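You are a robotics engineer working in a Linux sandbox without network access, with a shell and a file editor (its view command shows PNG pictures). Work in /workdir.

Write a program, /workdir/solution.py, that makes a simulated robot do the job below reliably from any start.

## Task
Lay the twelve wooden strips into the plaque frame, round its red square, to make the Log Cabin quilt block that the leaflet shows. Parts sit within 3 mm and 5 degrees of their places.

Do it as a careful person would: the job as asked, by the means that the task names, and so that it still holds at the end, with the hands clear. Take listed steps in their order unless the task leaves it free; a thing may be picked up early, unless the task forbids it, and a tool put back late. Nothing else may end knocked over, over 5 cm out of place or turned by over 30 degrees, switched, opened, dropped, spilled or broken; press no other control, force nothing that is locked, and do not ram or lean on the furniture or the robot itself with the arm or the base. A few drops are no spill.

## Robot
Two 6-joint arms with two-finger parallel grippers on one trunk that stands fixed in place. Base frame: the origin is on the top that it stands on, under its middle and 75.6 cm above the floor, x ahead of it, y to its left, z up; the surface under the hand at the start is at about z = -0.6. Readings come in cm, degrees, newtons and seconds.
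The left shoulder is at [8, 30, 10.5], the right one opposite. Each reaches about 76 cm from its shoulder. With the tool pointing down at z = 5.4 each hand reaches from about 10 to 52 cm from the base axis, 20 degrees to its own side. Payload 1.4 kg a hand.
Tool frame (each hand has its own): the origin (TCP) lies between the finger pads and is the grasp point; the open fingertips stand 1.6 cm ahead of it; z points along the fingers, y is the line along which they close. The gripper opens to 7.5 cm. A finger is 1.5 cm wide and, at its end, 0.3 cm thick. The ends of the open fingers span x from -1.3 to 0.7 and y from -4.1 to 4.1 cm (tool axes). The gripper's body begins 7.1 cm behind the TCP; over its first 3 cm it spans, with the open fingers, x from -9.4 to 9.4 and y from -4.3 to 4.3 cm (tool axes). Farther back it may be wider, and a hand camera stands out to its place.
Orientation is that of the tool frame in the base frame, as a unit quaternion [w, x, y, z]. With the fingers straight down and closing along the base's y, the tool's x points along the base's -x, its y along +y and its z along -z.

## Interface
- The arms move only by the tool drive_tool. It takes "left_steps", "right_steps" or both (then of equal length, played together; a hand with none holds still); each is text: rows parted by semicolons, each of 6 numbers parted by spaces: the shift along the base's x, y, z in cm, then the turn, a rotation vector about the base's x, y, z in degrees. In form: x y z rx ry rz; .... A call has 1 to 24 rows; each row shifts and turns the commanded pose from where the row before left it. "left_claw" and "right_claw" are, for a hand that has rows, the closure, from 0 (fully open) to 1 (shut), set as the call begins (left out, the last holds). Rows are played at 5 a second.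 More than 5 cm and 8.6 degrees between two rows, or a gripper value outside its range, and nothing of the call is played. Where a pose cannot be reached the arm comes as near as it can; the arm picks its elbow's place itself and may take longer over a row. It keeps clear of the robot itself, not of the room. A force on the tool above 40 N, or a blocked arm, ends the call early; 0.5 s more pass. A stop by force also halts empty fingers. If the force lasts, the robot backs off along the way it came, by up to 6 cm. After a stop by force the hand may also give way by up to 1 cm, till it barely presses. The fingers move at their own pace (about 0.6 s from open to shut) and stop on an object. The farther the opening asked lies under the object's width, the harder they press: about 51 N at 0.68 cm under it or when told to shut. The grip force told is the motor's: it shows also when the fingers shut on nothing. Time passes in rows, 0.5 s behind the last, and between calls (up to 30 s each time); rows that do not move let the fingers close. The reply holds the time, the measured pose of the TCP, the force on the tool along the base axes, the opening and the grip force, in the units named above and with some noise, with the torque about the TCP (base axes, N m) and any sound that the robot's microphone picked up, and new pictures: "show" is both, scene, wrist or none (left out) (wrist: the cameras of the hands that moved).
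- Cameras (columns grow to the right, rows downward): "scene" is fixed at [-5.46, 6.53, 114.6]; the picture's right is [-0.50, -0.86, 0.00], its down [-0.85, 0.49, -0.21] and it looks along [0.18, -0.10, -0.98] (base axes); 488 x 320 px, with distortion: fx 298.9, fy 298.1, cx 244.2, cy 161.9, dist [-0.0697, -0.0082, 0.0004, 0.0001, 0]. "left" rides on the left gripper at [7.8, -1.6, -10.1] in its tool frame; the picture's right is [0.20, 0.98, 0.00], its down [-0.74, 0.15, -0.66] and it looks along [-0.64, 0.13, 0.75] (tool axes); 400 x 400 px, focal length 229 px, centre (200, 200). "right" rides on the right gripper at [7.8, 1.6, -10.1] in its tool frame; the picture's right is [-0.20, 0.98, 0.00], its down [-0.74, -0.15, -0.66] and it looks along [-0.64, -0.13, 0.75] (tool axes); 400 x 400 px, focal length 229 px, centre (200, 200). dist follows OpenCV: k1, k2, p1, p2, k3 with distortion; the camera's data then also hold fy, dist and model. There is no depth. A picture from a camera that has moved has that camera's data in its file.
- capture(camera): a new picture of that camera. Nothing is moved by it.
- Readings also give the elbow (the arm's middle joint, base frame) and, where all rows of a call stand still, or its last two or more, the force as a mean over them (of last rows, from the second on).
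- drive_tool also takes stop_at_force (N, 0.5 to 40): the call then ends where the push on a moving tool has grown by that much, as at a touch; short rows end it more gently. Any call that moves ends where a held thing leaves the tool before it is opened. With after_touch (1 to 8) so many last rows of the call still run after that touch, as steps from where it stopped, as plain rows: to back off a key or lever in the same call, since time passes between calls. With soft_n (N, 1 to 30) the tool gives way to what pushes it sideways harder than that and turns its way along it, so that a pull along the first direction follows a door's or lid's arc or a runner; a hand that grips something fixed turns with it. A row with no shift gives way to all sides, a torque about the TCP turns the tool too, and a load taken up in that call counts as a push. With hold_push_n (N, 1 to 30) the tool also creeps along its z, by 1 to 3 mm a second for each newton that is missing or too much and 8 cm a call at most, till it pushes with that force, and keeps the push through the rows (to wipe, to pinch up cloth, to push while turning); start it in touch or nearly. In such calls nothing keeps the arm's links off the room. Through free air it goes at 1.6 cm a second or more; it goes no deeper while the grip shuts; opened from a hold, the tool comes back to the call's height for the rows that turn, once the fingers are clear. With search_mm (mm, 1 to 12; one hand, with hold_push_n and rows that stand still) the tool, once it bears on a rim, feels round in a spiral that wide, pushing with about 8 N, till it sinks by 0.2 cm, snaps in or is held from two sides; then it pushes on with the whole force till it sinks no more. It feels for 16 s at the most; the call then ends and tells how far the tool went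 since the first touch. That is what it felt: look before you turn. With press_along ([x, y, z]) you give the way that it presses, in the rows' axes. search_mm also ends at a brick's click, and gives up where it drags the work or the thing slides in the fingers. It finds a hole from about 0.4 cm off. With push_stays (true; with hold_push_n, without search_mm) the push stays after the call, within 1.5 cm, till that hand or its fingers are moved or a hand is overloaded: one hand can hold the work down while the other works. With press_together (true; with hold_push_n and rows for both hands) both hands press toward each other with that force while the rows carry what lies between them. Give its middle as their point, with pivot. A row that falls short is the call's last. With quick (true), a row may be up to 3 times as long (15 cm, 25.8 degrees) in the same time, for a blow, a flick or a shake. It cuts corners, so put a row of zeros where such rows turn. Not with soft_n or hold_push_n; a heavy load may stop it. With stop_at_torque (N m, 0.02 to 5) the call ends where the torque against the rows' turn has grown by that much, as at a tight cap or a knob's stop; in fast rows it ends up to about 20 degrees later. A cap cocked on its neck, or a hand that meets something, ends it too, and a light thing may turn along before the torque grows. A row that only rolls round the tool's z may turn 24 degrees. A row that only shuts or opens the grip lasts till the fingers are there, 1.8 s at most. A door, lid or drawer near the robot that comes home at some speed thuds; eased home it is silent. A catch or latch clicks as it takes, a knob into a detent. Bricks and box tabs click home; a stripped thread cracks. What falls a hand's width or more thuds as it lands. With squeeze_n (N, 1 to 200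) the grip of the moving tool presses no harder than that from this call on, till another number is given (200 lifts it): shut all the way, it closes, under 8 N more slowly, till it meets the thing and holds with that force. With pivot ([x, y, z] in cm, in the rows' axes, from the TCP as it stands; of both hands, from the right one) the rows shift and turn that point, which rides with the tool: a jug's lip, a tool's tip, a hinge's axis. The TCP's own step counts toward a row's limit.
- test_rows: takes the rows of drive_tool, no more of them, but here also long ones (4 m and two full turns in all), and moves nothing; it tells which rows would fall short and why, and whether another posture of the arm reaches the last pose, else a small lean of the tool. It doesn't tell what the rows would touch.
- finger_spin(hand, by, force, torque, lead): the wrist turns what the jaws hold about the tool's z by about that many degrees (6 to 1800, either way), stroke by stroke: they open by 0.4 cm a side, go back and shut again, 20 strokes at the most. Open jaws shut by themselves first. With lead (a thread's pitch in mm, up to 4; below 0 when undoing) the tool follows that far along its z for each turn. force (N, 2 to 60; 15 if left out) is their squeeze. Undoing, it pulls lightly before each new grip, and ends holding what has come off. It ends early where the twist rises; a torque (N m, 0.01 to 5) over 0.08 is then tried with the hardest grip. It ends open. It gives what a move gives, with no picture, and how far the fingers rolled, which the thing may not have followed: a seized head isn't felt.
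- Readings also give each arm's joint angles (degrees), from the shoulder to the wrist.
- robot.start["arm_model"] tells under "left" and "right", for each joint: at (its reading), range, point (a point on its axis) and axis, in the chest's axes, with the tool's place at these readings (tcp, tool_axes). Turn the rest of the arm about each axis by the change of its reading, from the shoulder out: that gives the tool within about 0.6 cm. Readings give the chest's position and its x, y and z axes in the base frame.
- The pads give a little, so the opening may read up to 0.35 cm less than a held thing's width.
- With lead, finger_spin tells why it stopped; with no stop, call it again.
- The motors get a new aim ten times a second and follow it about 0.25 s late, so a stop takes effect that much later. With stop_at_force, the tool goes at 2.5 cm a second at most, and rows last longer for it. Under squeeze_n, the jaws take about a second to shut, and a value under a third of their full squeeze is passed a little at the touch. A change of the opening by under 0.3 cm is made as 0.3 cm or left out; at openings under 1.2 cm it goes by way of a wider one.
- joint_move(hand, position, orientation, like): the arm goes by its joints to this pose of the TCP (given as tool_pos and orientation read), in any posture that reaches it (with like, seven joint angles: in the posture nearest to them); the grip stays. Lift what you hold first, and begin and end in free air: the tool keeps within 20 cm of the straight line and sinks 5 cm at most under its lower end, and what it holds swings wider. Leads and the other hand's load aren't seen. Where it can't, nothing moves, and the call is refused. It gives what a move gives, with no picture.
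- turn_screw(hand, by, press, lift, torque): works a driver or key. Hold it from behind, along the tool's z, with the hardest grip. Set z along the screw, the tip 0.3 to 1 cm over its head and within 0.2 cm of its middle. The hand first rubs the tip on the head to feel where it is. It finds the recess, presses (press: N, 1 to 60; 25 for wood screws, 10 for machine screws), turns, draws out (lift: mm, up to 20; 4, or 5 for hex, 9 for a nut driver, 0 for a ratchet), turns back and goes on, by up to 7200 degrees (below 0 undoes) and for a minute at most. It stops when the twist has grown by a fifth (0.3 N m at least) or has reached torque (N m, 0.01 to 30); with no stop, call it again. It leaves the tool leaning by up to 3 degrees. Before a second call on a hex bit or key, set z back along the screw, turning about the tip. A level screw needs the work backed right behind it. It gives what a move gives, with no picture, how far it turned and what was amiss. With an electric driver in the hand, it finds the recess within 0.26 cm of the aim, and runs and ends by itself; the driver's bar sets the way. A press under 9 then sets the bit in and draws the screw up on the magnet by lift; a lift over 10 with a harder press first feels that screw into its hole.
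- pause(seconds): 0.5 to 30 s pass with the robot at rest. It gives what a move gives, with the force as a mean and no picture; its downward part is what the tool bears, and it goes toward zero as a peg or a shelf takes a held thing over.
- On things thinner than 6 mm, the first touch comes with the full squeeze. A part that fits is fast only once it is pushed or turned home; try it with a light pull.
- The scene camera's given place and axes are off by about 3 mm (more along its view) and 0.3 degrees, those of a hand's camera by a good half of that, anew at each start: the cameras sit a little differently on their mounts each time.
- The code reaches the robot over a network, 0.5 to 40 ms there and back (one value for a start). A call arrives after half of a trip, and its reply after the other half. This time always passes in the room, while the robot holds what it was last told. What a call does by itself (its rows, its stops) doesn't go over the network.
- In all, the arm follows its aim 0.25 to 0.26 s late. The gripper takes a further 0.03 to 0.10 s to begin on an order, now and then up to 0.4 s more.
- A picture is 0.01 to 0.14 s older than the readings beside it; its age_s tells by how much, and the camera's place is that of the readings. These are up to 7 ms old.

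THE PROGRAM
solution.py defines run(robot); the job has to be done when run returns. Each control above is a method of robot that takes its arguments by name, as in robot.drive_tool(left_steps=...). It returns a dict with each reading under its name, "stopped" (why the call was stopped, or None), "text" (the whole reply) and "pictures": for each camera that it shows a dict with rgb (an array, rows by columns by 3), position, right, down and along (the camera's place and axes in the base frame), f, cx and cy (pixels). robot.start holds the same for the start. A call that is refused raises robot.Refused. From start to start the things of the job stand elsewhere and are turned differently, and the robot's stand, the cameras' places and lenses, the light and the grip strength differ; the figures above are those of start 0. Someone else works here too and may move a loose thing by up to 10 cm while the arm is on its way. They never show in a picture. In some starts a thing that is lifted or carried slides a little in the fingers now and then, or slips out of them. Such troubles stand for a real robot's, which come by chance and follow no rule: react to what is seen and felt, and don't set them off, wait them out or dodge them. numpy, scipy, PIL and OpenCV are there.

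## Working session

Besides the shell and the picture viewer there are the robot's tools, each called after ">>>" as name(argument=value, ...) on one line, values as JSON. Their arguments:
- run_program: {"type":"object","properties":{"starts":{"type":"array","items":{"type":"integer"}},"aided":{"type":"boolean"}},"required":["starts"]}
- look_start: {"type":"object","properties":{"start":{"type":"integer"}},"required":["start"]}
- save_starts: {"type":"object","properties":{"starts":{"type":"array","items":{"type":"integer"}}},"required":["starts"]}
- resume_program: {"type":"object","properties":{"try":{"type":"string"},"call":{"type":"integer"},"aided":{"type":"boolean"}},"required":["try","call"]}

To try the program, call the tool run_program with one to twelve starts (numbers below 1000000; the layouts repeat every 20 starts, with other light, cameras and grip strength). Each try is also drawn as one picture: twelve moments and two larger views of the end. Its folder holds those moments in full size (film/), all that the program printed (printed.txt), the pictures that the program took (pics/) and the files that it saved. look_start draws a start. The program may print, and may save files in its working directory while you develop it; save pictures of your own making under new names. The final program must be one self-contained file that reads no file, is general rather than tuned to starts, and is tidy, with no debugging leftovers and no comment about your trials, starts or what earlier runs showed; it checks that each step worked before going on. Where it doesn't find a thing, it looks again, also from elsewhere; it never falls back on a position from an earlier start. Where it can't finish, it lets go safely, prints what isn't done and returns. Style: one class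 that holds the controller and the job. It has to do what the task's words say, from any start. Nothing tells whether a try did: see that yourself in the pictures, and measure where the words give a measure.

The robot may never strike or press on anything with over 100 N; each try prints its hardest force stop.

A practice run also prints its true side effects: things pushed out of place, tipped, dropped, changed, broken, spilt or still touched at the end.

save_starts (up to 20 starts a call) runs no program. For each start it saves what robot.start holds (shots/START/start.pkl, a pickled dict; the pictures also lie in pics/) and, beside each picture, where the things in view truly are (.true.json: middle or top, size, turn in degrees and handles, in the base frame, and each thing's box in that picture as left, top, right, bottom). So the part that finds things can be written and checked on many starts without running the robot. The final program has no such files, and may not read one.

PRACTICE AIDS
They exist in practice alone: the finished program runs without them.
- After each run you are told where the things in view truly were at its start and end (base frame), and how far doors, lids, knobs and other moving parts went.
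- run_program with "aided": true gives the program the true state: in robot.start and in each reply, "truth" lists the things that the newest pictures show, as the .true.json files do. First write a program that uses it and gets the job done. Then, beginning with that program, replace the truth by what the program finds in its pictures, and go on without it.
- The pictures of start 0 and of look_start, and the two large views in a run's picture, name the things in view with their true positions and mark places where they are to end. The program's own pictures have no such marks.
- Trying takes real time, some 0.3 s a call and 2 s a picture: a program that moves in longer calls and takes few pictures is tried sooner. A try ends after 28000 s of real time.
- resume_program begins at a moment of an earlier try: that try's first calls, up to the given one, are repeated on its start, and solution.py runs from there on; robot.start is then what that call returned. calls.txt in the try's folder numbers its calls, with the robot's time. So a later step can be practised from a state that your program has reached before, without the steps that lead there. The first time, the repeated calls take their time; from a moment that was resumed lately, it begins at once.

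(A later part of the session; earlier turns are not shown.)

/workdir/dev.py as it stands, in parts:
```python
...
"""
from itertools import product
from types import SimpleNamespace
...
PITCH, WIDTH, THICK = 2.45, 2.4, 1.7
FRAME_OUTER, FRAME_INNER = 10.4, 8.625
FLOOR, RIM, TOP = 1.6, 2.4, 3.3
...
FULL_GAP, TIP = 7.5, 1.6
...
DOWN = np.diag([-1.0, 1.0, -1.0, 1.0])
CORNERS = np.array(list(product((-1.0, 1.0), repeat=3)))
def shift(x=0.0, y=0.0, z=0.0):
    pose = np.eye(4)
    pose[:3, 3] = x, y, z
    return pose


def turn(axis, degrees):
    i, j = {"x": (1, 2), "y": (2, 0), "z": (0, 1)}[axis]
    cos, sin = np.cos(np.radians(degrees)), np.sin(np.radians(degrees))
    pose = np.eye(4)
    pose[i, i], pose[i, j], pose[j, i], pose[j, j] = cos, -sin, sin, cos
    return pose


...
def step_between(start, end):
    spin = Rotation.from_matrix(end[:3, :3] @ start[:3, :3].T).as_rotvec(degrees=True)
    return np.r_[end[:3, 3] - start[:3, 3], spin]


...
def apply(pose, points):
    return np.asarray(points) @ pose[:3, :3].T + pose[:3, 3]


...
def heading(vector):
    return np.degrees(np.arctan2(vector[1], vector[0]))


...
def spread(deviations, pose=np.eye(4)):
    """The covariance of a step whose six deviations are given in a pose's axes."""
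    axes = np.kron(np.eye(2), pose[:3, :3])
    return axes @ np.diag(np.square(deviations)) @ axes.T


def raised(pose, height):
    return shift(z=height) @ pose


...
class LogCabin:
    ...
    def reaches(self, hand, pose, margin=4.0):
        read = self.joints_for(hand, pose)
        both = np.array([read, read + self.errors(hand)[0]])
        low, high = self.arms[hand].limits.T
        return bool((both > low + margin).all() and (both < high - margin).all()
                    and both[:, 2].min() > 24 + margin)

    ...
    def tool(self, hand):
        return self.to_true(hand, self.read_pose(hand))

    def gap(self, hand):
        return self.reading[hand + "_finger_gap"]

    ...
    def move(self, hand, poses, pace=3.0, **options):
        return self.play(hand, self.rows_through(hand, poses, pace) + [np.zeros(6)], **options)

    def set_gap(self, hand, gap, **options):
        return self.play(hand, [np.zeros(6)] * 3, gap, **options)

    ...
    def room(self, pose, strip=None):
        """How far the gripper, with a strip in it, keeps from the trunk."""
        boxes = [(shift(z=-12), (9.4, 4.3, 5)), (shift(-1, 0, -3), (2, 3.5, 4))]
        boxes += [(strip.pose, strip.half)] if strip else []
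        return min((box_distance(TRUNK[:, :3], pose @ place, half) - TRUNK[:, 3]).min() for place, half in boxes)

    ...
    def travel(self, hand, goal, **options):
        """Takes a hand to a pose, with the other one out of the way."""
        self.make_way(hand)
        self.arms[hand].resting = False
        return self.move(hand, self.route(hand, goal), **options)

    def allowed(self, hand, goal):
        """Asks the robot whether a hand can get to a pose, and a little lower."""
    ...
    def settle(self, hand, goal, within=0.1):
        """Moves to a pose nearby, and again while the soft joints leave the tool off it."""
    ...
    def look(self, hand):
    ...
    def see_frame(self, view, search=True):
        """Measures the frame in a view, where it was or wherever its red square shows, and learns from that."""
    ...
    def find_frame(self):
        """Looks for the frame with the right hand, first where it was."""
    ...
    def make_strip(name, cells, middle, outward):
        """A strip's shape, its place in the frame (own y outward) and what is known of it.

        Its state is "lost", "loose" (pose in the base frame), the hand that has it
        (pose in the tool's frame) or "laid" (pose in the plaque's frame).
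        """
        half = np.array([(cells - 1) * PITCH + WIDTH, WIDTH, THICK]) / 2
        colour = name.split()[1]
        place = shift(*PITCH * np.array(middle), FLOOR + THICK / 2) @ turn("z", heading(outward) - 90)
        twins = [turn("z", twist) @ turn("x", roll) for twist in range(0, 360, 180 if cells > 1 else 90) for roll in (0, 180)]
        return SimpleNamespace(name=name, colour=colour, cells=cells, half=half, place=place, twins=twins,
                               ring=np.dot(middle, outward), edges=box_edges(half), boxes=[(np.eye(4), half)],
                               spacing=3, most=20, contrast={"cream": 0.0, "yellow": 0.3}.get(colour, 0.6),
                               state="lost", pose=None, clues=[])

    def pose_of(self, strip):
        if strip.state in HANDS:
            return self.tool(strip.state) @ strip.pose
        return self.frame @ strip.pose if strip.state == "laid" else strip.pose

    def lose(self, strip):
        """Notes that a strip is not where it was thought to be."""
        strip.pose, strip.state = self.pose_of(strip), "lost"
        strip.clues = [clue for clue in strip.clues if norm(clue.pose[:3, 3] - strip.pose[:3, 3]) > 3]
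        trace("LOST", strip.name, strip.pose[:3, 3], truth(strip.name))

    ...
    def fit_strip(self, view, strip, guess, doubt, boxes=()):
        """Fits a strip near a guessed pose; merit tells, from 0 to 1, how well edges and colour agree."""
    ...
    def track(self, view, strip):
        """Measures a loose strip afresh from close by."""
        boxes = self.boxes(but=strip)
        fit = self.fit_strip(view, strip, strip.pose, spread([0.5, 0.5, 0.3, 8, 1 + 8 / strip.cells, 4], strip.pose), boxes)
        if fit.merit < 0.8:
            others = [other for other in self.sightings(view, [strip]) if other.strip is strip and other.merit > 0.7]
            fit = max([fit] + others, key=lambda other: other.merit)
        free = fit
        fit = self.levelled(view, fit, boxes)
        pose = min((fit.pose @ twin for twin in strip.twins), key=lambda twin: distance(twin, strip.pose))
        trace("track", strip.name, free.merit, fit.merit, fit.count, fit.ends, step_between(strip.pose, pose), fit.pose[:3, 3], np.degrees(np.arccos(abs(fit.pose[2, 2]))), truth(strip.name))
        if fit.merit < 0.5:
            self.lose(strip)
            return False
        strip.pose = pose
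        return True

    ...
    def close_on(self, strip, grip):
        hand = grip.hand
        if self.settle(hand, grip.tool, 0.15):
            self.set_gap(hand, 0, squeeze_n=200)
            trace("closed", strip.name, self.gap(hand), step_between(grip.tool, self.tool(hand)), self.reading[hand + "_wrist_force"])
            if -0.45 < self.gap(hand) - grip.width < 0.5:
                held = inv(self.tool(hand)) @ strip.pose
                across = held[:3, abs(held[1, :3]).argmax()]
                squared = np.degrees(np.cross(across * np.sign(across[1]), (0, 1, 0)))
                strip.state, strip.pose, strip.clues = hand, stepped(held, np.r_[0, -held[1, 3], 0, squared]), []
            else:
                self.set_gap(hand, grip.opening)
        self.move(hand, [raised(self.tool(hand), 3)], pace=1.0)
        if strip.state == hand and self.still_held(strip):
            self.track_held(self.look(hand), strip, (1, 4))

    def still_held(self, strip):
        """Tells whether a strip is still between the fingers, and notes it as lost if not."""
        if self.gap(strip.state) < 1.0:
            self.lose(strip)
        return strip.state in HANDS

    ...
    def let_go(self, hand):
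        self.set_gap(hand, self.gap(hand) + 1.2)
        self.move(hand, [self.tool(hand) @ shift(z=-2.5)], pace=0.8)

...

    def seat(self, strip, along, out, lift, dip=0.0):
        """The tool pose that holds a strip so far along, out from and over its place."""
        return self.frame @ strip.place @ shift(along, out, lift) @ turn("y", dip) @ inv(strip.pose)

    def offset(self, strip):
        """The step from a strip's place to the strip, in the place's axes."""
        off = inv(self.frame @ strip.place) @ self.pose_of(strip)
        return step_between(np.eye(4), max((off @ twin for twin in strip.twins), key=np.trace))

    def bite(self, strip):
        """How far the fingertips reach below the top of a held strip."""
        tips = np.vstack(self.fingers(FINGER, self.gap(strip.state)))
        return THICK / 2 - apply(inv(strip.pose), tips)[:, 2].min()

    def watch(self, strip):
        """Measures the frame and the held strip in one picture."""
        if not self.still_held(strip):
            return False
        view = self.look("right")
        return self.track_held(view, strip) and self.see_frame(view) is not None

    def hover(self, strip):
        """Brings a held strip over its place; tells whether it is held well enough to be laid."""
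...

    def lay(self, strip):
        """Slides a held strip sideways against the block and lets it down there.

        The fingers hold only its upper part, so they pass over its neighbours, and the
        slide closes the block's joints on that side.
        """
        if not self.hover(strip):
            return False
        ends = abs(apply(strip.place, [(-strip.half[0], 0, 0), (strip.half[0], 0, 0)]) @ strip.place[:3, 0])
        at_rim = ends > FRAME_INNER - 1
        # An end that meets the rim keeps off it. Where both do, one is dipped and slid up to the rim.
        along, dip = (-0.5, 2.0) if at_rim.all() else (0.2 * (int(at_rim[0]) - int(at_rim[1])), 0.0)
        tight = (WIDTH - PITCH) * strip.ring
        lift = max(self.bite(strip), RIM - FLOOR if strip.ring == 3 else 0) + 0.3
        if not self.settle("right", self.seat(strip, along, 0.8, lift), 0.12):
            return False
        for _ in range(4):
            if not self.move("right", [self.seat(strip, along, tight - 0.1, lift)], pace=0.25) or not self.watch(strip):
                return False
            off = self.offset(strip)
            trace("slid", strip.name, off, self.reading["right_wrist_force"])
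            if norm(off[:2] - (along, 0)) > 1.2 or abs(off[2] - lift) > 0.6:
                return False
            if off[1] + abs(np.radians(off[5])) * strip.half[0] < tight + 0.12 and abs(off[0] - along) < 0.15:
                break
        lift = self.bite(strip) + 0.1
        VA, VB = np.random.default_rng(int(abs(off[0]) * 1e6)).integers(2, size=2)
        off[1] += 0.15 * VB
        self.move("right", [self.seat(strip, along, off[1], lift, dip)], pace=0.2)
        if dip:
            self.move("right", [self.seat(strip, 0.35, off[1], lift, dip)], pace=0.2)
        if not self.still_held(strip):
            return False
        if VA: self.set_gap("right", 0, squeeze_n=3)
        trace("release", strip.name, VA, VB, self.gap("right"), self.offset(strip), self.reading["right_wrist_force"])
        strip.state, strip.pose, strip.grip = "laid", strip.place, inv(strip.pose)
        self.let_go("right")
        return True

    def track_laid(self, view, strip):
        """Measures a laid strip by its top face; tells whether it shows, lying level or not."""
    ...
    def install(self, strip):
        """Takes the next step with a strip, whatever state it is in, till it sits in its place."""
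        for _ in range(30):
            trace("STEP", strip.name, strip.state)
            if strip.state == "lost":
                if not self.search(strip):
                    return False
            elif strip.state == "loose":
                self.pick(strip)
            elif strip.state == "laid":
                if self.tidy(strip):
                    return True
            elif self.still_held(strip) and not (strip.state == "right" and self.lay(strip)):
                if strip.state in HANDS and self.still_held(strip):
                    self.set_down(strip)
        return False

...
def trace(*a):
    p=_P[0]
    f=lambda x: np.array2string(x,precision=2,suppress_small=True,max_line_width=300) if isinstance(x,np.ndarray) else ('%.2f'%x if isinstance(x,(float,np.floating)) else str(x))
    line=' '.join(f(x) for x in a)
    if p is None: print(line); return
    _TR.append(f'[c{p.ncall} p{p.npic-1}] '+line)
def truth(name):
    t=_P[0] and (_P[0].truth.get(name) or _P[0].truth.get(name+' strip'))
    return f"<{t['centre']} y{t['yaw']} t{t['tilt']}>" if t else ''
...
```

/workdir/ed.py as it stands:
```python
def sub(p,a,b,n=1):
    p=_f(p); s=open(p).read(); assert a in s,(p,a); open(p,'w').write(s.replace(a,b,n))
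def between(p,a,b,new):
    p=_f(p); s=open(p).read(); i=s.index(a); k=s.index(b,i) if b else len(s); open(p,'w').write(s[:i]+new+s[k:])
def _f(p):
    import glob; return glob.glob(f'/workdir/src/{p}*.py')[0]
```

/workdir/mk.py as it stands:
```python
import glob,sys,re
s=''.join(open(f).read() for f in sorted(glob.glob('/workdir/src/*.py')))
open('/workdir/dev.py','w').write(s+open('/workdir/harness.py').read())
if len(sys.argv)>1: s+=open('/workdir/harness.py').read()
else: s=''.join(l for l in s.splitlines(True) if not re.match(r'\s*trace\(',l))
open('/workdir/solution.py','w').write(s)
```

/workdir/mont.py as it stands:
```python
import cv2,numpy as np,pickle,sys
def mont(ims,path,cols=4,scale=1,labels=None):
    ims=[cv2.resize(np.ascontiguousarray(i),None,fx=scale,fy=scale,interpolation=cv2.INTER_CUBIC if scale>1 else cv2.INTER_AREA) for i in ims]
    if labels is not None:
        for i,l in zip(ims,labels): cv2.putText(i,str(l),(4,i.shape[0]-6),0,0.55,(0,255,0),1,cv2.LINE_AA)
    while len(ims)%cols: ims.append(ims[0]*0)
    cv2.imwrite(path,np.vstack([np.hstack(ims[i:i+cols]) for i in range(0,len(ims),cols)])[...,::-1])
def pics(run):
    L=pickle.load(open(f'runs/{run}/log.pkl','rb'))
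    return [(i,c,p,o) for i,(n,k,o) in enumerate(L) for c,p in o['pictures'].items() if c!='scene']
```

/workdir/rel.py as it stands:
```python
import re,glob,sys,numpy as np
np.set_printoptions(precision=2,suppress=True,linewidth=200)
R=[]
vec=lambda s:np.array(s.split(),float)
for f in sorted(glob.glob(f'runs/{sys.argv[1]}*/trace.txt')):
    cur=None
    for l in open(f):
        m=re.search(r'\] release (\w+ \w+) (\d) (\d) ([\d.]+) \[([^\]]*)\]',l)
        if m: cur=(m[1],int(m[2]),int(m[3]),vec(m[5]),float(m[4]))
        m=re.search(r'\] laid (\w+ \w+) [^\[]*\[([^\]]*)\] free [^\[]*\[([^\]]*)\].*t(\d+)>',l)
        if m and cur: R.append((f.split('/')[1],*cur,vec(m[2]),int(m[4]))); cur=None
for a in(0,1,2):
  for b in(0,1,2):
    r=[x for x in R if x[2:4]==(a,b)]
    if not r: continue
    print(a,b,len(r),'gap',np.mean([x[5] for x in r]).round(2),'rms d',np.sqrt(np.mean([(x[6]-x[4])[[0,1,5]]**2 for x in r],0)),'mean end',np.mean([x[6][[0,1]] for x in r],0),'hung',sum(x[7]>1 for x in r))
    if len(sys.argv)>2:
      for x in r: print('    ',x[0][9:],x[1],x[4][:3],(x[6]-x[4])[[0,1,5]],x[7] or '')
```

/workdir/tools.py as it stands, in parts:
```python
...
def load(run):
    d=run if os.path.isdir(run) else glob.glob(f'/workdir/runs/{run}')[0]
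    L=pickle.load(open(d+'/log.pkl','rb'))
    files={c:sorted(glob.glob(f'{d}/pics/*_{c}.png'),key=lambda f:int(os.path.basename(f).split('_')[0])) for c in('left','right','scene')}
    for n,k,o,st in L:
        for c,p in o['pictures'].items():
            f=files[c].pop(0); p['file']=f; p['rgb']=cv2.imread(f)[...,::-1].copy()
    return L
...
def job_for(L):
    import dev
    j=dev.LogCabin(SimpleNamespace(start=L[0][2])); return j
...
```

View /workdir/runs/007_start0/film.png

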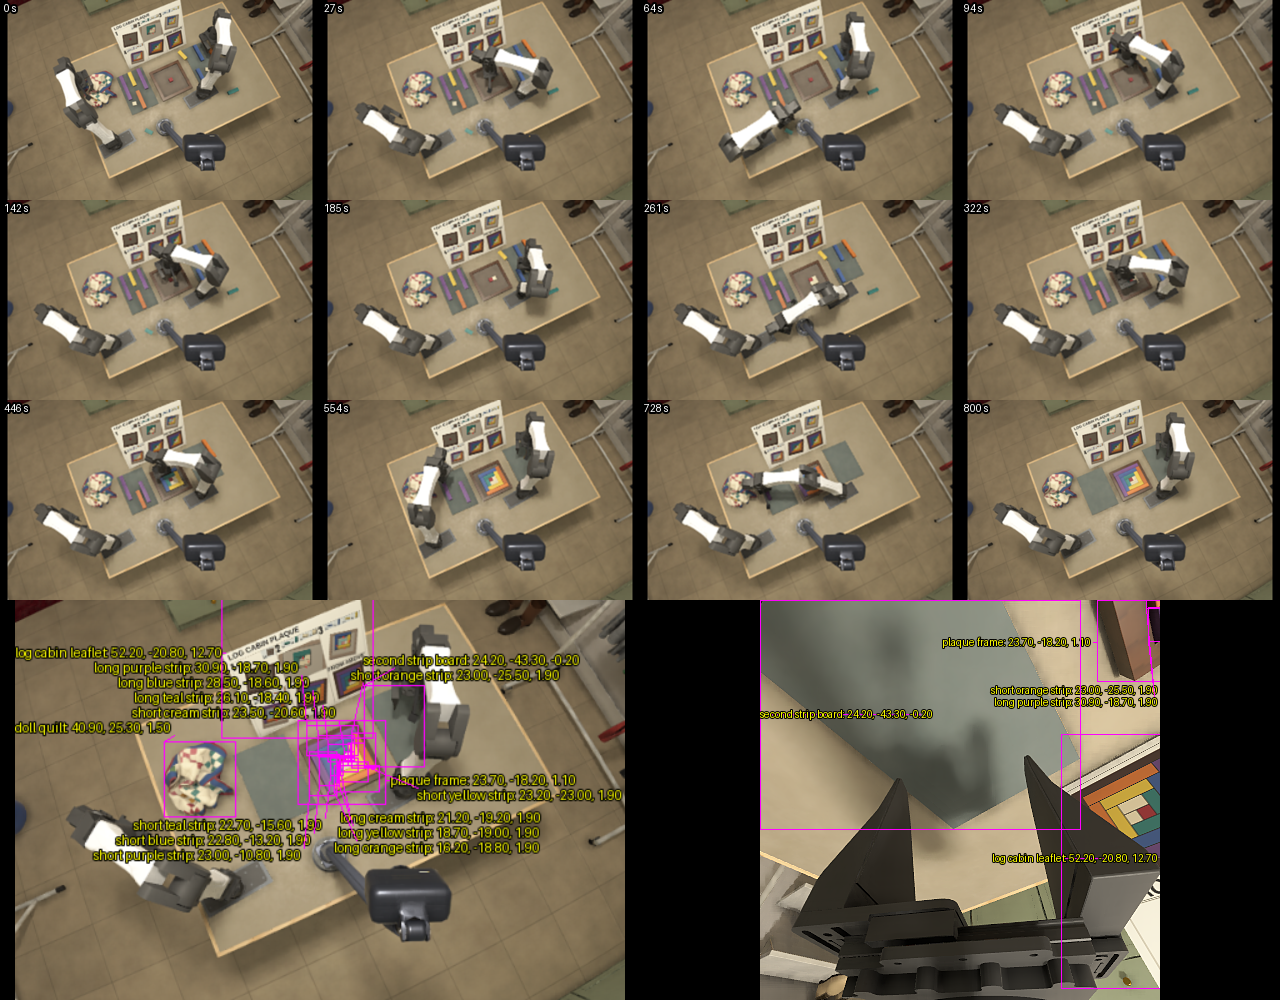

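```bash
cd /workdir && grep -v "settle\|frame right" runs/007_start10/trace.txt | sed -n 1,110p | cut -c1-230
```

```text
[c3 p0] mount right 0.93 [ 0.09  0.02 -0.13]
[c6 p1] mount left 0.95 [ 0.03  0.1  -0.25]
[c23 p8] frame left 0.85 155 [ 36.4  -16.66  -0.43   1.88] [-0.   -0.03 -0.01 -0.02 -0.06  0.09] <[36.4, -16.5, 1.5] y-88.0 t0>
[c25 p9] frame left 0.87 159 [ 36.36 -16.62  -0.44   1.8 ] [-0.05  0.02 -0.07  0.1   0.04 -0.04] <[36.4, -16.5, 1.5] y-88.0 t0>
[c57 p24] survey short cream loose 1.10 [31.7   0.55  1.32] <[31.9, 0.2, 1.5] y21.0 t0>
[c57 p24] survey long cream loose 1.03 [ 34.7  -52.57   0.66] <[35.0, -52.6, 0.7] y-31.0 t0>
[c57 p24] survey short teal loose 0.87 [14.46 16.75  0.93] <[14.7, 16.7, 0.7] y-88.0 t0>
[c57 p24] survey long teal loose 1.03 [ 13.11 -43.96   0.55] <[13.4, -44.1, 0.7] y167.0 t0>
[c57 p24] survey short yellow loose 1.01 [ 44.94 -35.58   1.21] <[45.2, -35.4, 1.5] y-1.0 t0>
[c57 p24] survey long yellow loose 1.10 [44.64  5.38  1.4 ] <[44.7, 5.6, 1.5] y-1.0 t0>
[c57 p24] survey short blue loose 0.93 [ 28.03 -35.01   0.84] <[28.2, -35.1, 1.5] y-1.0 t0>
[c57 p24] survey long blue loose 0.94 [ 37.87 -40.2    0.69] <[37.8, -40.2, 1.5] y-9.0 t0>
[c57 p24] survey short orange loose 1.02 [27.43 12.59  1.57] <[27.5, 13.1, 1.5] y111.0 t0>
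[c57 p24] survey long orange loose 1.04 [ 41.19 -47.23   1.46] <[41.3, -47.4, 1.5] y-1.0 t0>
[c57 p24] survey short purple loose 1.07 [42.29 -0.35  0.71] <[42.2, -0.4, 1.5] y-1.0 t0>
[c57 p24] survey long purple loose 0.89 [40.88 11.81  1.33] <[41.1, 11.6, 1.5] y-1.0 t0>
[c57 p24] STEP short cream loose
[c58 p24] grip short cream ('right', np.float64(0.7), np.float64(4.4)) [ 45.21  25.29  94.75  58.54  92.47 111.85]
[c60 p25] track short cream 0.85 0.82 45 2 [ 0.38 -0.5   0.32  0.65  2.65 -1.35] [32.07  0.05  1.64] 0.15 <[31.9, 0.2, 1.5] y21.0 t0>
[c61 p25] grip short cream ('right', np.float64(0.0), np.float64(4.4)) [ 43.2   26.19  92.9   60.91  90.15 111.21]
[c63 p26] track short cream 0.92 0.91 56 2 [-0.12  0.11  0.12 -0.05  0.35 -1.11] [31.96  0.15  1.76] 0.31 <[31.9, 0.2, 1.5] y21.0 t0>
[c64 p26] grip short cream ('right', np.float64(0.0), np.float64(4.4)) [ 43.38  26.21  92.6   61.48  89.94 112.51]
[c68 p26] closed short cream 2.27 [-0.    0.01 -0.14  0.01 -0.1  -0.01] [0.4, -0.6, 2.1]
[c70 p27] held short cream 1 0.92 0.94 34 [ 0.04  0.02  0.13 -0.38 -0.35  0.07] [0.03 0.02 1.84] 2.27
[c70 p27] STEP short cream right
[c72 p28] held short cream 0.15 0.88 0.90 33 [ 0.    0.01  0.   -0.01 -0.07  0.  ] [0.04 0.03 1.84] 2.27
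[c72 p28] hover short cream bite 0.67 [-0.13  0.97  3.22 -0.35 -0.02 -0.39]
[c79 p29] held short cream 0.15 0.91 0.94 33 [-0.    0.   -0.    0.01 -0.06  0.  ] [0.04 0.03 1.84] 2.27
[c79 p29] slid short cream [-0.17  0.05  1.2  -0.17  0.61 -0.17] [-1.1, 0.5, -0.1]
[c81 p30] held short cream 0.15 0.84 0.87 33 [-0.   -0.   -0.   -0.01 -0.06  0.  ] [0.04 0.03 1.84] 2.27
[c81 p30] slid short cream [-0.1  -0.07  1.15  0.11  0.58  0.01] [-1.3, -1.0, -0.4]
[c82 p30] release short cream 0 0 2.27 [-0.02 -0.03  0.83  0.22  0.01  0.  ] [-0.3, -0.8, 0.4]
[c84 p30] STEP short cream laid
[c86 p31] laid short cream 0.87 0.87 43 2 [-0.29  0.26  0.    0.   -0.   11.49] free 0.87 0.89 [-0.2   0.19  0.21 -0.48 -0.09 11.74] <[36.7, -19.2, 2.3] y103.0 t0>
[c86 p31] NUDGE short cream [0.1  1.05 0.  ] [ 0 -1  0] 1.22 True
[c93 p32] laid short cream 0.87 0.87 36 2 [-0.3  -0.04  0.    0.    0.    0.16] free 0.89 0.89 [-0.25 -0.07  0.13 -0.2   0.21  0.12] <[36.7, -18.9, 2.3] y92.0 t0>
[c93 p32] STEP long cream loose
[c94 p32] grip long cream ('right', np.float64(1.7), np.float64(4.4)) [-36.87  22.61  99.48  47.34  91.07  -6.22]
[c96 p33] track long cream 0.93 0.90 71 2 [ 0.21 -0.14 -0.03  1.72 -0.81 -0.03] [ 34.91 -52.71   0.64] 0.36 <[35.0, -52.6, 0.7] y-31.0 t0>
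[c97 p33] grip long cream ('right', np.float64(1.0), np.float64(4.4)) [-37.79  23.51  98.2   48.12  89.08  -6.75]
[c99 p34] track long cream 0.95 0.92 77 2 [-0.04 -0.03 -0.02 -0.42  0.08 -0.01] [ 34.87 -52.73   0.62] 0.77 <[35.0, -52.6, 0.7] y-31.0 t0>
[c100 p34] grip long cream ('right', np.float64(1.0), np.float64(4.4)) [-37.67  23.3   98.55  47.78  89.47  -6.69]
[c103 p34] closed long cream 2.27 [-0.02 -0.06 -0.05 -0.01  0.21  0.23] [-0.5, 0.5, -0.3]
[c105 p35] held long cream 1 0.87 0.87 49 [-0.03 -0.02  0.13  0.6  -0.59 -0.14] [ 0.02 -0.02  1.97] 2.27
[c105 p35] STEP long cream right
[c107 p36] held long cream 0.15 0.58 0.77 49 [ 0.    0.02 -0.   -0.11  0.04  0.  ] [ 0.02 -0.    1.97] 2.27
[c107 p36] held long cream 1 0.83 0.83 49 [ 0.01  0.01 -0.02 -2.07  0.05  0.01] [ 0.03 -0.01  1.95] 2.27
[c107 p36] hover long cream bite 0.68 [-0.23  0.9   3.41  2.25 -0.35 -0.03]
[c112 p37] held long cream 0.15 0.87 0.87 49 [-0.01  0.01 -0.01  0.   -0.04 -0.  ] [ 0.03 -0.    1.95] 2.27
[c112 p37] slid long cream [ 0.15 -0.05  1.04  0.06  0.08  0.26] [-3.4, -1.5, -0.6]
[c113 p37] release long cream 0 0 2.27 [ 0.02 -0.09  1.    0.16 -0.01 -0.06] [-0.6, 0.2, 0.2]
[c115 p37] STEP long cream laid
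[c117 p38] laid long cream 0.94 0.94 71 2 [-0.08  0.58  0.01  0.   -0.01  6.47] free 0.96 0.96 [-0.12  0.6   0.07  0.21 -0.21  6.53] <[33.4, -17.9, 2.3] y99.0 t0>
[c117 p38] NUDGE long cream [0.78 1.05 0.  ] [ 0 -1  0] 1.60 True
[c124 p39] laid long cream 0.93 0.93 73 2 [-0.19 -0.06  0.    0.   -0.01  0.41] free 0.94 0.94 [-0.21 -0.04  0.05  0.17 -0.29  0.42] <[34.0, -18.0, 2.3] y92.0 t0>
[c124 p39] STEP short teal loose
[c125 p39] grip short teal ('right', np.float64(1.7), np.float64(4.4)) [ 78.98  49.13  55.89  64.72  85.14 -12.19]
[c127 p40] track short teal 0.84 0.82 72 2 [ 0.4   0.19  0.22 -0.48 -2.17  0.18] [14.86 16.95  1.15] 0.62 <[14.7, 16.7, 0.7] y-88.0 t0>
[c128 p40] grip short teal ('right', np.float64(1.0), np.float64(4.4)) [ 79.43  50.09  53.63  66.08  87.38 -12.32]
[c130 p41] track short teal 0.86 0.84 78 2 [ 0.12 -0.07  0.04  0.02 -0.03  0.08] [14.99 16.88  1.19] 0.63 <[14.7, 16.7, 0.7] y-88.0 t0>
[c131 p41] grip short teal ('right', np.float64(1.0), np.float64(4.4)) [ 79.29  49.91  53.89  65.99  87.36 -12.55]
[c134 p41] closed short teal 2.27 [ 0.02  0.03 -0.14 -0.23 -0.18  0.17] [-0.4, 0.6, 1.2]
[c136 p42] held short teal 1 0.75 0.80 49 [ 0.01 -0.01  0.04 -0.45 -0.74 -0.17] [ 0.06 -0.01  1.8 ] 2.27
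[c136 p42] STEP short teal right
[c138 p43] held short teal 0.15 0.81 0.84 49 [ 0.01 -0.01  0.   -0.02 -0.05 -0.  ] [ 0.07 -0.02  1.8 ] 2.27
[c138 p43] hover short teal bite 0.81 [-0.06  0.96  2.74  0.15  0.91  0.51]
[c141 p44] held short teal 0.15 0.84 0.84 49 [ 0.    0.01  0.    0.   -0.03 -0.  ] [ 0.07 -0.02  1.8 ] 2.27
[c141 p44] slid short teal [ 0.07 -0.01  0.99  0.28 -0.2  -0.38] [1.3, 2.1, 0.1]
[c143 p44] release short teal 1 0 2.38 [ 0.05 -0.    0.99  0.11 -0.32  0.3 ] [1.4, 0.9, 0.2]
[c145 p44] STEP short teal laid
[c147 p45] laid short teal 0.89 0.89 71 2 [ 0.04  0.06  0.    0.01 -0.01  4.  ] free 0.91 0.91 [ 0.04  0.07  0.02  1.   -0.49  4.15] <[35.1, -14.0, 2.3] y-174.0 t0>
[c147 p45] NUDGE short teal [0.48 1.05 0.  ] [ 0 -1  0] 0.97 True
[c154 p46] laid short teal 0.80 0.85 71 2 [ 0.01 -0.09  0.    0.02 -0.    1.1 ] free 0.86 0.86 [ 0.01 -0.08  0.01  1.37 -0.17  1.07] <[35.1, -14.1, 2.3] y-177.0 t0>
[c154 p46] STEP long teal loose
[c155 p46] grip long teal ('right', np.float64(0.7), np.float64(4.4)) [-50.7  -13.98 140.64  53.54  91.96 -37.92]
[c157 p47] track long teal 0.84 0.81 91 2 [ 0.09 -0.16  0.    0.82 -1.25  0.69] [ 13.2  -44.12   0.56] 0.47 <[13.4, -44.1, 0.7] y167.0 t0>
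[c158 p47] grip long teal ('right', np.float64(0.0), np.float64(4.4)) [-52.1  -13.89 140.34  53.57  90.47 -40.01]
[c160 p48] track long teal 0.86 0.85 104 2 [ 0.02  0.01 -0.02  0.14 -0.02 -0.23] [ 13.22 -44.1    0.54] 0.38 <[13.4, -44.1, 0.7] y167.0 t0>
[c161 p48] grip long teal ('right', np.float64(0.0), np.float64(4.4)) [-52.17 -13.73 140.27  53.57  90.37 -39.85]
[c164 p48] closed long teal 2.27 [ 0.06 -0.02 -0.03  0.11 -0.17  0.19] [0.0, 0.0, 0.9]
[c166 p49] held long teal 1 0.80 0.84 65 [-0.07  0.01 -0.08  1.2   0.42  0.27] [-0.01  0.01  1.73] 2.27
[c166 p49] STEP long teal right
[c168 p50] held long teal 0.15 0.84 0.84 65 [-0.    0.01 -0.01 -0.07  0.09  0.01] [-0.01  0.02  1.72] 2.27
[c168 p50] hover long teal bite 0.82 [ 0.13  1.08  3.23  0.21 -0.36 -0.51]
[c172 p51] held long teal 0.15 0.69 0.72 65 [ 0.01  0.01 -0.01 -0.19  0.07  0.01] [0.   0.03 1.71] 2.27
[c172 p51] held long teal 1 0.71 0.77 65 [ 0.04  0.01 -0.06 -1.78  0.4   0.08] [0.03 0.04 1.66] 2.27
[c172 p51] held long teal 4 0.77 0.77 66 [ 0.07  0.01 -0.11 -1.    0.73  0.42] [0.06 0.04 1.61] 2.27
[c172 p51] slid long teal [ 0.11 -0.04  0.84 -0.7  -0.32  0.3 ] [1.8, -0.6, 0.1]
[c173 p51] release long teal 0 1 2.27 [ 0.06 -0.01  0.87 -0.3  -0.08 -0.11] [0.6, 0.7, 0.1]
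[c175 p51] STEP long teal laid
[c177 p52] laid long teal 0.70 0.76 70 2 [ 0.03  0.02  0.    0.    0.   -0.25] free 0.73 0.76 [ 0.06 -0.02  0.08 -1.45 -0.22 -0.23] <[38.8, -16.5, 2.3] y-88.0 t0>
[c177 p52] STEP short yellow loose
[c178 p52] grip short yellow ('right', np.float64(1.7), np.float64(4.4)) [-8.15 29.   88.72 52.48 88.31 -7.03]
[c180 p53] track short yellow 0.94 0.94 91 2 [ 0.37 -0.04  0.18 -0.49 -0.12 -0.19] [ 45.31 -35.62   1.39] 0.07 <[45.2, -35.4, 1.5] y-1.0 t0>
[c181 p53] grip short yellow ('right', np.float64(1.0), np.float64(4.4)) [-7.91 29.52 87.5  52.99 88.84 -6.69]
[c183 p54] track short yellow 0.79 0.83 103 2 [-0.02  0.02 -0.08 -0.76 -0.14  0.14] [ 45.29 -35.6    1.31] 0.82 <[45.2, -35.4, 1.5] y-1.0 t0>
[c184 p54] grip short yellow ('right', np.float64(1.0), np.float64(4.4)) [-7.54 29.27 88.08 52.41 89.61 -6.59]
[c187 p54] closed short yellow 2.27 [-0.01 -0.02 -0.05 -0.2  -0.19  0.19] [-0.4, -0.6, 0.4]
[c189 p55] held short yellow 1 0.83 0.83 65 [-0.08  0.    0.05 -1.16 -0.58 -0.04] [-0.04  0.    1.9 ] 2.27
[c189 p55] STEP short yellow right
[c191 p56] held short yellow 0.15 0.61 0.75 65 [-0.    0.   -0.01 -0.1   0.02 -0.  ] [-0.04  0.    1.9 ] 2.27
[c191 p56] held short yellow 1 0.76 0.80 65 [ 0.07  0.03 -0.24  1.64 -0.55  0.05] [0.03 0.04 1.66] 2.27
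[c191 p56] hover short yellow bite 0.95 [-0.01  0.84  3.81  1.19  0.82  0.11]
[c196 p57] held short yellow 0.15 0.37 0.65 65 [ 0.   -0.    0.   -0.09  0.05 -0.01] [0.03 0.04 1.66] 2.27
[c196 p57] held short yellow 1 0.75 0.75 65 [ 0.01  0.01  0.1  -1.19  1.23  0.04] [0.04 0.04 1.77] 2.27
[c196 p57] slid short yellow [-0.   -0.04  1.12 -1.2  -1.05 -0.04] [-0.7, -0.9, -0.9]
[c197 p57] release short yellow 0 1 2.27 [-0.1   0.1   0.9  -0.25 -0.26  0.11] [0.0, -0.9, -0.3]
[c199 p57] STEP short yellow laid
[c201 p58] laid short yellow 0.88 0.88 75 2 [-0.12  0.23  0.01  0.01  0.    2.44] free 0.88 0.88 [-0.07  0.2   0.1   0.14 -0.24  2.37] <[36.7, -21.6, 2.3] y4.0 t0>
[c201 p58] NUDGE short yellow [0.82 1.   0.  ] [ 0 -1  0] 1.18 True
```

```bash
cd /workdir && python3 rel.py 007 v | cut -c1-150; python3 - <<'E'
from tools import *
L=load('007_start0'); j=job_for(L)
for h in j.arms: print(h,j.arms[h].base,j.arms[h].limits.tolist())
E
```

```text
0 0 18 gap 2.28 rms d [0.11 0.22 3.26] mean end [-0.05  0.1 ] hung 0
     0 long teal [-0.02 -0.01  0.59] [ 0.07  0.13 -1.31] 
     0 long blue [-0.06 -0.02  1.01] [-0.09 -0.01  0.13] 
     0 short purple [ 0.19 -0.14  0.67] [-0.06  0.12  0.33] 
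     10 short cream [-0.02 -0.03  0.83] [-0.27  0.29 11.49] 
     10 long cream [ 0.02 -0.09  1.  ] [-0.1   0.67  6.53] 
     14 short cream [-0.13  0.07  1.09] [0.06 0.12 1.46] 
     14 short teal [-0.06 -0.07  0.7 ] [-0.01 -0.02  0.18] 
     14 short yellow [-0.04 -0.    0.78] [-0.01  0.16  2.35] 
     14 long blue [-0.03 -0.1   1.08] [-0.03  0.2   0.5 ] 
     15 long teal [-0.02 -0.08  0.76] [-0.03  0.11 -0.55] 
     15 long orange [ 0.05 -0.08  1.37] [-0.06  0.03  0.41] 
     2 long cream [ 0.03 -0.01  0.64] [-0.04 -0.04  0.32] 
     2 long teal [ 0.03 -0.07  1.01] [-0.23  0.15  1.27] 
     2 short yellow [-0.04 -0.13  0.75] [0.13 0.29 0.87] 
     2 long yellow [ 0.   -0.02  0.86] [-0.12  0.32 -0.76] 
     2 long blue [-0.01 -0.04  0.96] [ 0.01  0.05 -0.36] 
     2 long orange [ 0.18 -0.13  0.98] [-0.03  0.12 -0.07] 
     5 short cream [-0.07 -0.09  0.74] [-0.11  0.1   1.84] 
0 1 16 gap 2.28 rms d [0.15 0.12 0.86] mean end [-0.    0.03] hung 1
     0 long yellow [0.02 0.01 0.86] [ 0.03 -0.01 -0.4 ] 
     0 long orange [ 0.53 -0.17  1.04] [-0.14  0.25  0.08] 
     0 long purple [-0.01  0.08  0.92] [-0.24 -0.01 -1.08] 3
     10 long teal [ 0.06 -0.01  0.87] [-0.03  0.03 -0.14] 
     10 short yellow [-0.1  0.1  0.9] [-0.02  0.13  2.33] 
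     10 long yellow [ 0.02 -0.06  0.75] [-0.11 -0.04  0.23] 
     10 short purple [ 0.22 -0.03  1.31] [ 0.15 -0.08  0.34] 
     10 long purple [0.1  0.07 0.77] [-0.06 -0.06  0.49] 
     14 long teal [0.03 0.04 0.93] [0.11 0.28 0.11] 
     14 short orange [0.01 0.11 1.6 ] [-0.46 -0.16  0.76] 
     15 short cream [-0.08  0.05  0.8 ] [-0.11  0.05  1.83] 
     15 long blue [ 0.03 -0.09  1.04] [-0.1   0.1  -0.38] 
     2 short blue [-0.03 -0.04  0.8 ] [-0.05  0.05  0.23] 
     2 short orange [-0.11 -0.12  1.04] [ 0.05  0.07 -0.2 ] 
     2 short purple [0.11 0.01 0.76] [ 0.07 -0.07 -0.53] 
     5 short yellow [0.02 0.01 0.51] [ 0.01 -0.05  0.37] 
1 0 17 gap 2.37 rms d [0.1  0.15 2.03] mean end [0.03 0.03] hung 0
     0 short cream [-0.03  0.    0.81] [-0.23  0.3   5.08] 
     0 long cream [ 0.   -0.05  0.8 ] [ 0.08  0.04 -0.34] 
     0 short teal [ 0.   -0.02  0.99] [ 0.21  0.21 -0.87] 
     0 short yellow [-0.07 -0.11  0.79] [-0.02  0.09 -1.04] 
     0 short blue [ 0.11 -0.1   1.03] [ 0.1   0.39 -2.06] 
     10 short teal [ 0.05 -0.    0.99] [-0.01  0.06  3.7 ] 
     10 short blue [ 0.03 -0.07  0.96] [ 0.03  0.03 -0.54] 
     10 long blue [-0.01 -0.04  1.07] [-0.03  0.   -0.12] 
     14 long cream [-0.01  0.01  0.63] [-0.1   0.17  4.83] 
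     14 short blue [ 0.08 -0.1   1.1 ] [-0.07  0.    0.06] 
     14 long orange [ 0.21 -0.05  0.95] [-0.02 -0.11  0.1 ] 
     15 long cream [-0.01  0.01  1.04] [0.02 0.01 0.2 ] 
     15 short blue [ 0.05 -0.04  0.97] [-0.01 -0.07  0.14] 
     15 short orange [-0.03 -0.14  0.88] [0.04 0.12 0.22] 
     2 long purple [ 0.2  -0.15  0.85] [-0.15  0.12 -0.31] 
     5 short teal [ 0.01 -0.07  0.64] [ 0.11  0.14 -0.68] 
     5 long teal [ 0.02 -0.03  1.04] [-0.1   0.03 -0.18] 
1 1 10 gap 2.36 rms d [0.13 0.09 2.29] mean end [-0.05  0.03] hung 0
     0 short orange [ 0.   -0.06  0.9 ] [0.04 0.01 0.65] 
     10 short orange [-0.08 -0.01  1.12] [-0.06  0.02  0.03] 
     10 long orange [ 0.28 -0.12  0.82] [-0.03  0.01 -0.24] 
     14 long yellow [-0.03 -0.03  0.91] [ 0.04 -0.01  0.05] 
     15 short teal [-0.01 -0.    0.79] [-0.25  0.2   5.94] 
     15 short yellow [-0.06 -0.06  0.77] [-0.12  0.11  0.71] 
     15 long yellow [ 0.05 -0.01  1.02] [0.01 0.05 1.56] 
     2 short cream [-0.04  0.04  0.75] [-0.16  0.18 -3.23] 
     2 short teal [ 0.03 -0.01  0.86] [-0.24  0.02  1.  ] 
     5 long cream [ 0.1  -0.01  0.6 ] [ 0.05 -0.04  1.57] 
right [  6.02 -29.99] [[-148.0, 173.0], [-88.0, 118.0], [2.0, 175.0], [-88.0, 88.0], [2.0, 178.0], [-118.0, 118.0]]
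left [ 6.02 30.01] [[-148.0, 173.0], [-88.0, 118.0], [2.0, 175.0], [-88.0, 88.0], [2.0, 178.0], [-118.0, 118.0]]
```

```bash
cd /workdir && python3 - <<'E'
from ed import *
between('60','    def seat(','    def offset(','''    def seat(self, strip, along, out, lift, dip=0.0, cant=0.0):
        """The tool pose that holds a strip so far along, out from and over its place.

        With dip its far end is lower; with cant its outer side is.
        """
        heel = shift(0, -WIDTH / 2, -THICK / 2)
        return (self.frame @ strip.place @ shift(along, out, lift) @ turn("y", dip)
                @ heel @ turn("x", -cant) @ inv(heel) @ inv(strip.pose))

''')
between('60','    def lay(',None,'''    def lay(self, strip):
        """Slides a held strip sideways against the block and lets it down there.

        The fingers hold only its upper part, so they pass over its neighbours, and the
        slide closes the block's joints on that side.
        """
        if not self.hover(strip):
            return False
        # An end that meets the rim keeps off it. Where both do, one is dipped and slid up to the rim.
        boxed_in = len(strip.rim_ends) == 2
        along = -0.5 if boxed_in else -0.2 * sum(strip.rim_ends)
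        tight = (WIDTH - PITCH) * strip.ring
        lift = max(self.bite(strip), RIM - FLOOR if strip.ring == 3 else 0) + 0.3
        if not self.settle("right", self.seat(strip, along, 0.8, lift), 0.12):
            return False
        for _ in range(4):
            if not self.move("right", [self.seat(strip, along, tight - 0.1, lift)], pace=0.25) or not self.watch(strip):
                return False
            off = self.offset(strip)
            trace("slid", strip.name, off, self.reading["right_wrist_force"])
            if norm(off[:2] - (along, 0)) > 1.2 or abs(off[2] - lift) > 0.6:
                return False
            if off[1] + abs(np.radians(off[5])) * strip.half[0] < tight + 0.12 and abs(off[0] - along) < 0.15:
                break
        # Next to the rim, the strip is canted so that its outer edge is inside before it is let go.
        out, cant = (off[1], 7) if strip.ring == 3 else (off[1] + 0.15, 0)
        lift = self.bite(strip) + 0.05
        if boxed_in:
            self.settle("right", self.seat(strip, along, out, lift, dip=2.5), 0.15)
            self.move("right", [self.seat(strip, 0.35, out, lift, dip=2.5)], pace=0.2)
            along = self.offset(strip)[0] + 0.05
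        self.move("right", [self.seat(strip, along, out, lift, cant=cant)], pace=0.2)
        for _ in range(2):
            excess = self.tool("right")[2, 3] - self.seat(strip, along, out, lift, cant=cant)[2, 3]
            if excess > 0.1:
                self.move("right", [raised(self.tool("right"), -excess)], pace=0.2)
        if not self.still_held(strip):
            return False
        trace("release", strip.name, 1, 1, self.gap("right"), self.offset(strip), self.reading["right_wrist_force"], lift)
        strip.state, strip.pose = "laid", strip.place
        self.let_go("right")
        return True

    def track_laid(self, view, strip):
        """Measures a laid strip by its top face; tells whether it shows, lying level or not."""
        boxes, off = self.boxes(but=strip), self.offset(strip)
        face = SimpleNamespace(**{**vars(strip), "edges": strip.edges[(strip.edges[..., 2] > 0).all(axis=1)], "contrast": 0.0})
        level = self.frame @ strip.place @ shift(*off[:2]) @ turn("z", off[5])
        fit = self.fit_strip(view, face, level, spread([0.3, 0.3, 0.03, 0.2, 0.15, 1 + 6 / strip.cells], level), boxes)
        trace("laid", strip.name, fit.merit, fit.share, fit.count, fit.ends, step_between(np.eye(4), inv(self.frame @ strip.place) @ fit.pose), "free []", truth(strip.name))
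        if fit.merit < 0.65:
            doubt = spread([0.5, 0.5, 0.3, 10, 14 / strip.cells, 2 + 8 / strip.cells], level)
            free = self.fit_strip(view, strip, level @ shift(0, 0.2, 0.3), doubt, boxes)
            trace("  free", free.merit, step_between(np.eye(4), inv(self.frame @ strip.place) @ free.pose))
            fit = free if free.merit > fit.merit + 0.15 else fit
        if fit.merit > 0.25:
            strip.pose = inv(self.frame) @ fit.pose
        return fit.merit > 0.25

    def viewpoints(self, strip):
        """Poses that look obliquely across a strip's place, so that a part that rides high seems shifted."""
        for twist, side in product((0, 25, -25, 50, -50, 75, -75), (90, -90)):
            pose = self.frame @ strip.place @ turn("z", side + twist) @ shift(0, 0, THICK / 2 + 5.5) @ DOWN
            if self.reaches("right", pose) and self.room(pose) > 2 and self.allowed("right", pose):
                yield pose

    def inspect(self, strip):
        """Looks at a laid strip, from up to three sides; tells whether it is there."""
        for pose in islice(self.viewpoints(strip), 3):
            self.travel("right", pose, gap=0)
            view = self.look("right")
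            if self.see_frame(view) is None:
                self.find_frame()
            elif self.track_laid(view, strip):
                return True
        self.lose(strip)
        return False

    def remedies(self, strip):
        """The pushes, as point and way in its place's axes, that a laid strip needs; the likeliest comes first."""
        off = self.offset(strip)
        swing, slant = np.radians(off[[5, 4]]) * strip.half[0]
        high = apply(strip.pose, CORNERS * strip.half)[:, 2].max() > TOP + 0.35
        ends = np.array([-1, 1])
        astray = abs(off[1] + 0.07 + ends * swing)
        along = np.clip(swing / 0.3, -1, 1) * (strip.half[0] - 1) * 0.6
        pushes = []
        if high or astray.max() > 0.29:
            pushes.append(((along, WIDTH / 2 + (WIDTH - PITCH) * strip.ring - 0.1), (0, -1)))
            end = ends[(astray - ends * slant).argmax()]
            if end in strip.rim_ends:
                pushes.insert(int(astray.min() > 0.29), ((end * (strip.half[0] - 0.2), 0), (-end, 0)))
        if abs(off[0]) > 0.3 and (len(pushes) < 2 or np.sign(off[0]) != end):
            end = np.sign(off[0])
            pushes.insert(int(astray.max() > abs(off[0])), ((end * strip.half[0], off[1]), (-end, 0)))
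        return [(np.array([*point, 0]), np.array([*way, 0])) for point, way in pushes]

    def nudge(self, strip, point, way):
        """Pushes a laid strip with the back of the shut fingers till they are at a point."""
        place = self.frame @ strip.place
        corners = apply(inv(strip.place) @ strip.pose, CORNERS * strip.half)
        run_up = max(0.3, ((point - corners) @ way).max()) + 0.6
        tips = point - 0.35 * way + (0, 0, RIM + 0.3 - FLOOR - THICK / 2)
        poses = [place @ shift(*tips) @ turn("z", heading(way) + twist) @ turn("y", -pitch) @ shift(z=TIP) @ DOWN
                 for pitch in (0, 15) for twist in (90, -90)]
        goal = next((pose for pose in poses if self.reaches("right", raised(pose, 3), 2) and self.room(pose) > 1), None)
        trace("NUDGE", strip.name, point, way, run_up, goal is not None)
        if goal is None:
            return
        start = shift(*-run_up * place[:3, :3] @ way) @ goal
        if self.travel("right", raised(start, 2.5), gap=0) and self.settle("right", start, 0.15):
            for _ in range(2):
                self.move("right", [goal], pace=0.25)
        self.move("right", [start, raised(start, 2.5)], pace=1.0)

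    def tidy(self, strip):
        """Checks a laid strip and pushes it home if need be; one that lies far off becomes loose again."""
        for attempt in range(5):
            if not self.inspect(strip):
                return
            pushes, off = self.remedies(strip), self.offset(strip)
            if norm(off[:2]) > (2 if attempt < 4 else 0.7) or off[2] > 1.2 or abs(off[3:]).max() > (30 if attempt < 4 else 10):
                strip.state, strip.pose = "loose", self.pose_of(strip)
            if strip.state == "loose" or not pushes or attempt == 4:
                return
            self.nudge(strip, *pushes[attempt % len(pushes)])

''')
sub('00','from itertools import product','from itertools import islice, product')
sub('40','''        return SimpleNamespace(name=name, colour=colour, cells=cells, half=half, place=place, twins=twins,
''','''        rim_ends = [end for end in (-1, 1) if end * place[:3, 3] @ place[:3, 0] + half[0] > FRAME_INNER - 1]
        return SimpleNamespace(name=name, colour=colour, cells=cells, half=half, place=place, twins=twins, rim_ends=rim_ends,
''')
sub('40','''        free = fit
''','')
sub('40','strip.name, free.merit, fit.merit, fit.count, fit.ends, step_between(strip.pose, pose)','strip.name, fit.share, fit.merit, fit.count, fit.ends, step_between(strip.pose, pose)')
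sub('50','''        self.set_gap(hand, self.gap(hand) + 1.2)
''','''        """Eases the squeeze, so that the pads don't flick the strip, then opens and draws back."""
        self.set_gap(hand, 0, squeeze_n=3)
        self.set_gap(hand, self.gap(hand) + 1.1, squeeze_n=200)
''')
sub('50','self.set_gap(hand, 0, squeeze_n=200)','self.set_gap(hand, 0)')
sub('90','''                if self.tidy(strip):
                    return True
''','''                self.tidy(strip)
                if strip.state == "laid":
                    return True
''')
E
python3 mk.py dbg && python3 - <<'E'
from tools import *
L=load('007_start0'); j=job_for(L)
for s in j.strips: print(s.name,s.rim_ends)
E
```

```text
short cream []
long cream []
short teal []
long teal []
short yellow []
long yellow []
short blue []
long blue []
short orange []
long orange [-1]
short purple [-1]
long purple [-1, 1]
```

```bash
cd /workdir && python3 - <<'E'
from ed import *
sub('50','''self.set_gap(hand, self.gap(hand) + 1.1, squeeze_n=200)
        self.move(hand, [self.tool(hand) @ shift(z=-2.5)], pace=0.8)''','''self.set_gap(hand, self.gap(hand) + 1.1)
        self.move(hand, [self.tool(hand) @ shift(z=-2.5)], pace=0.8, squeeze_n=200)''')
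E
python3 mk.py dbg
```

```text
(no output)
```

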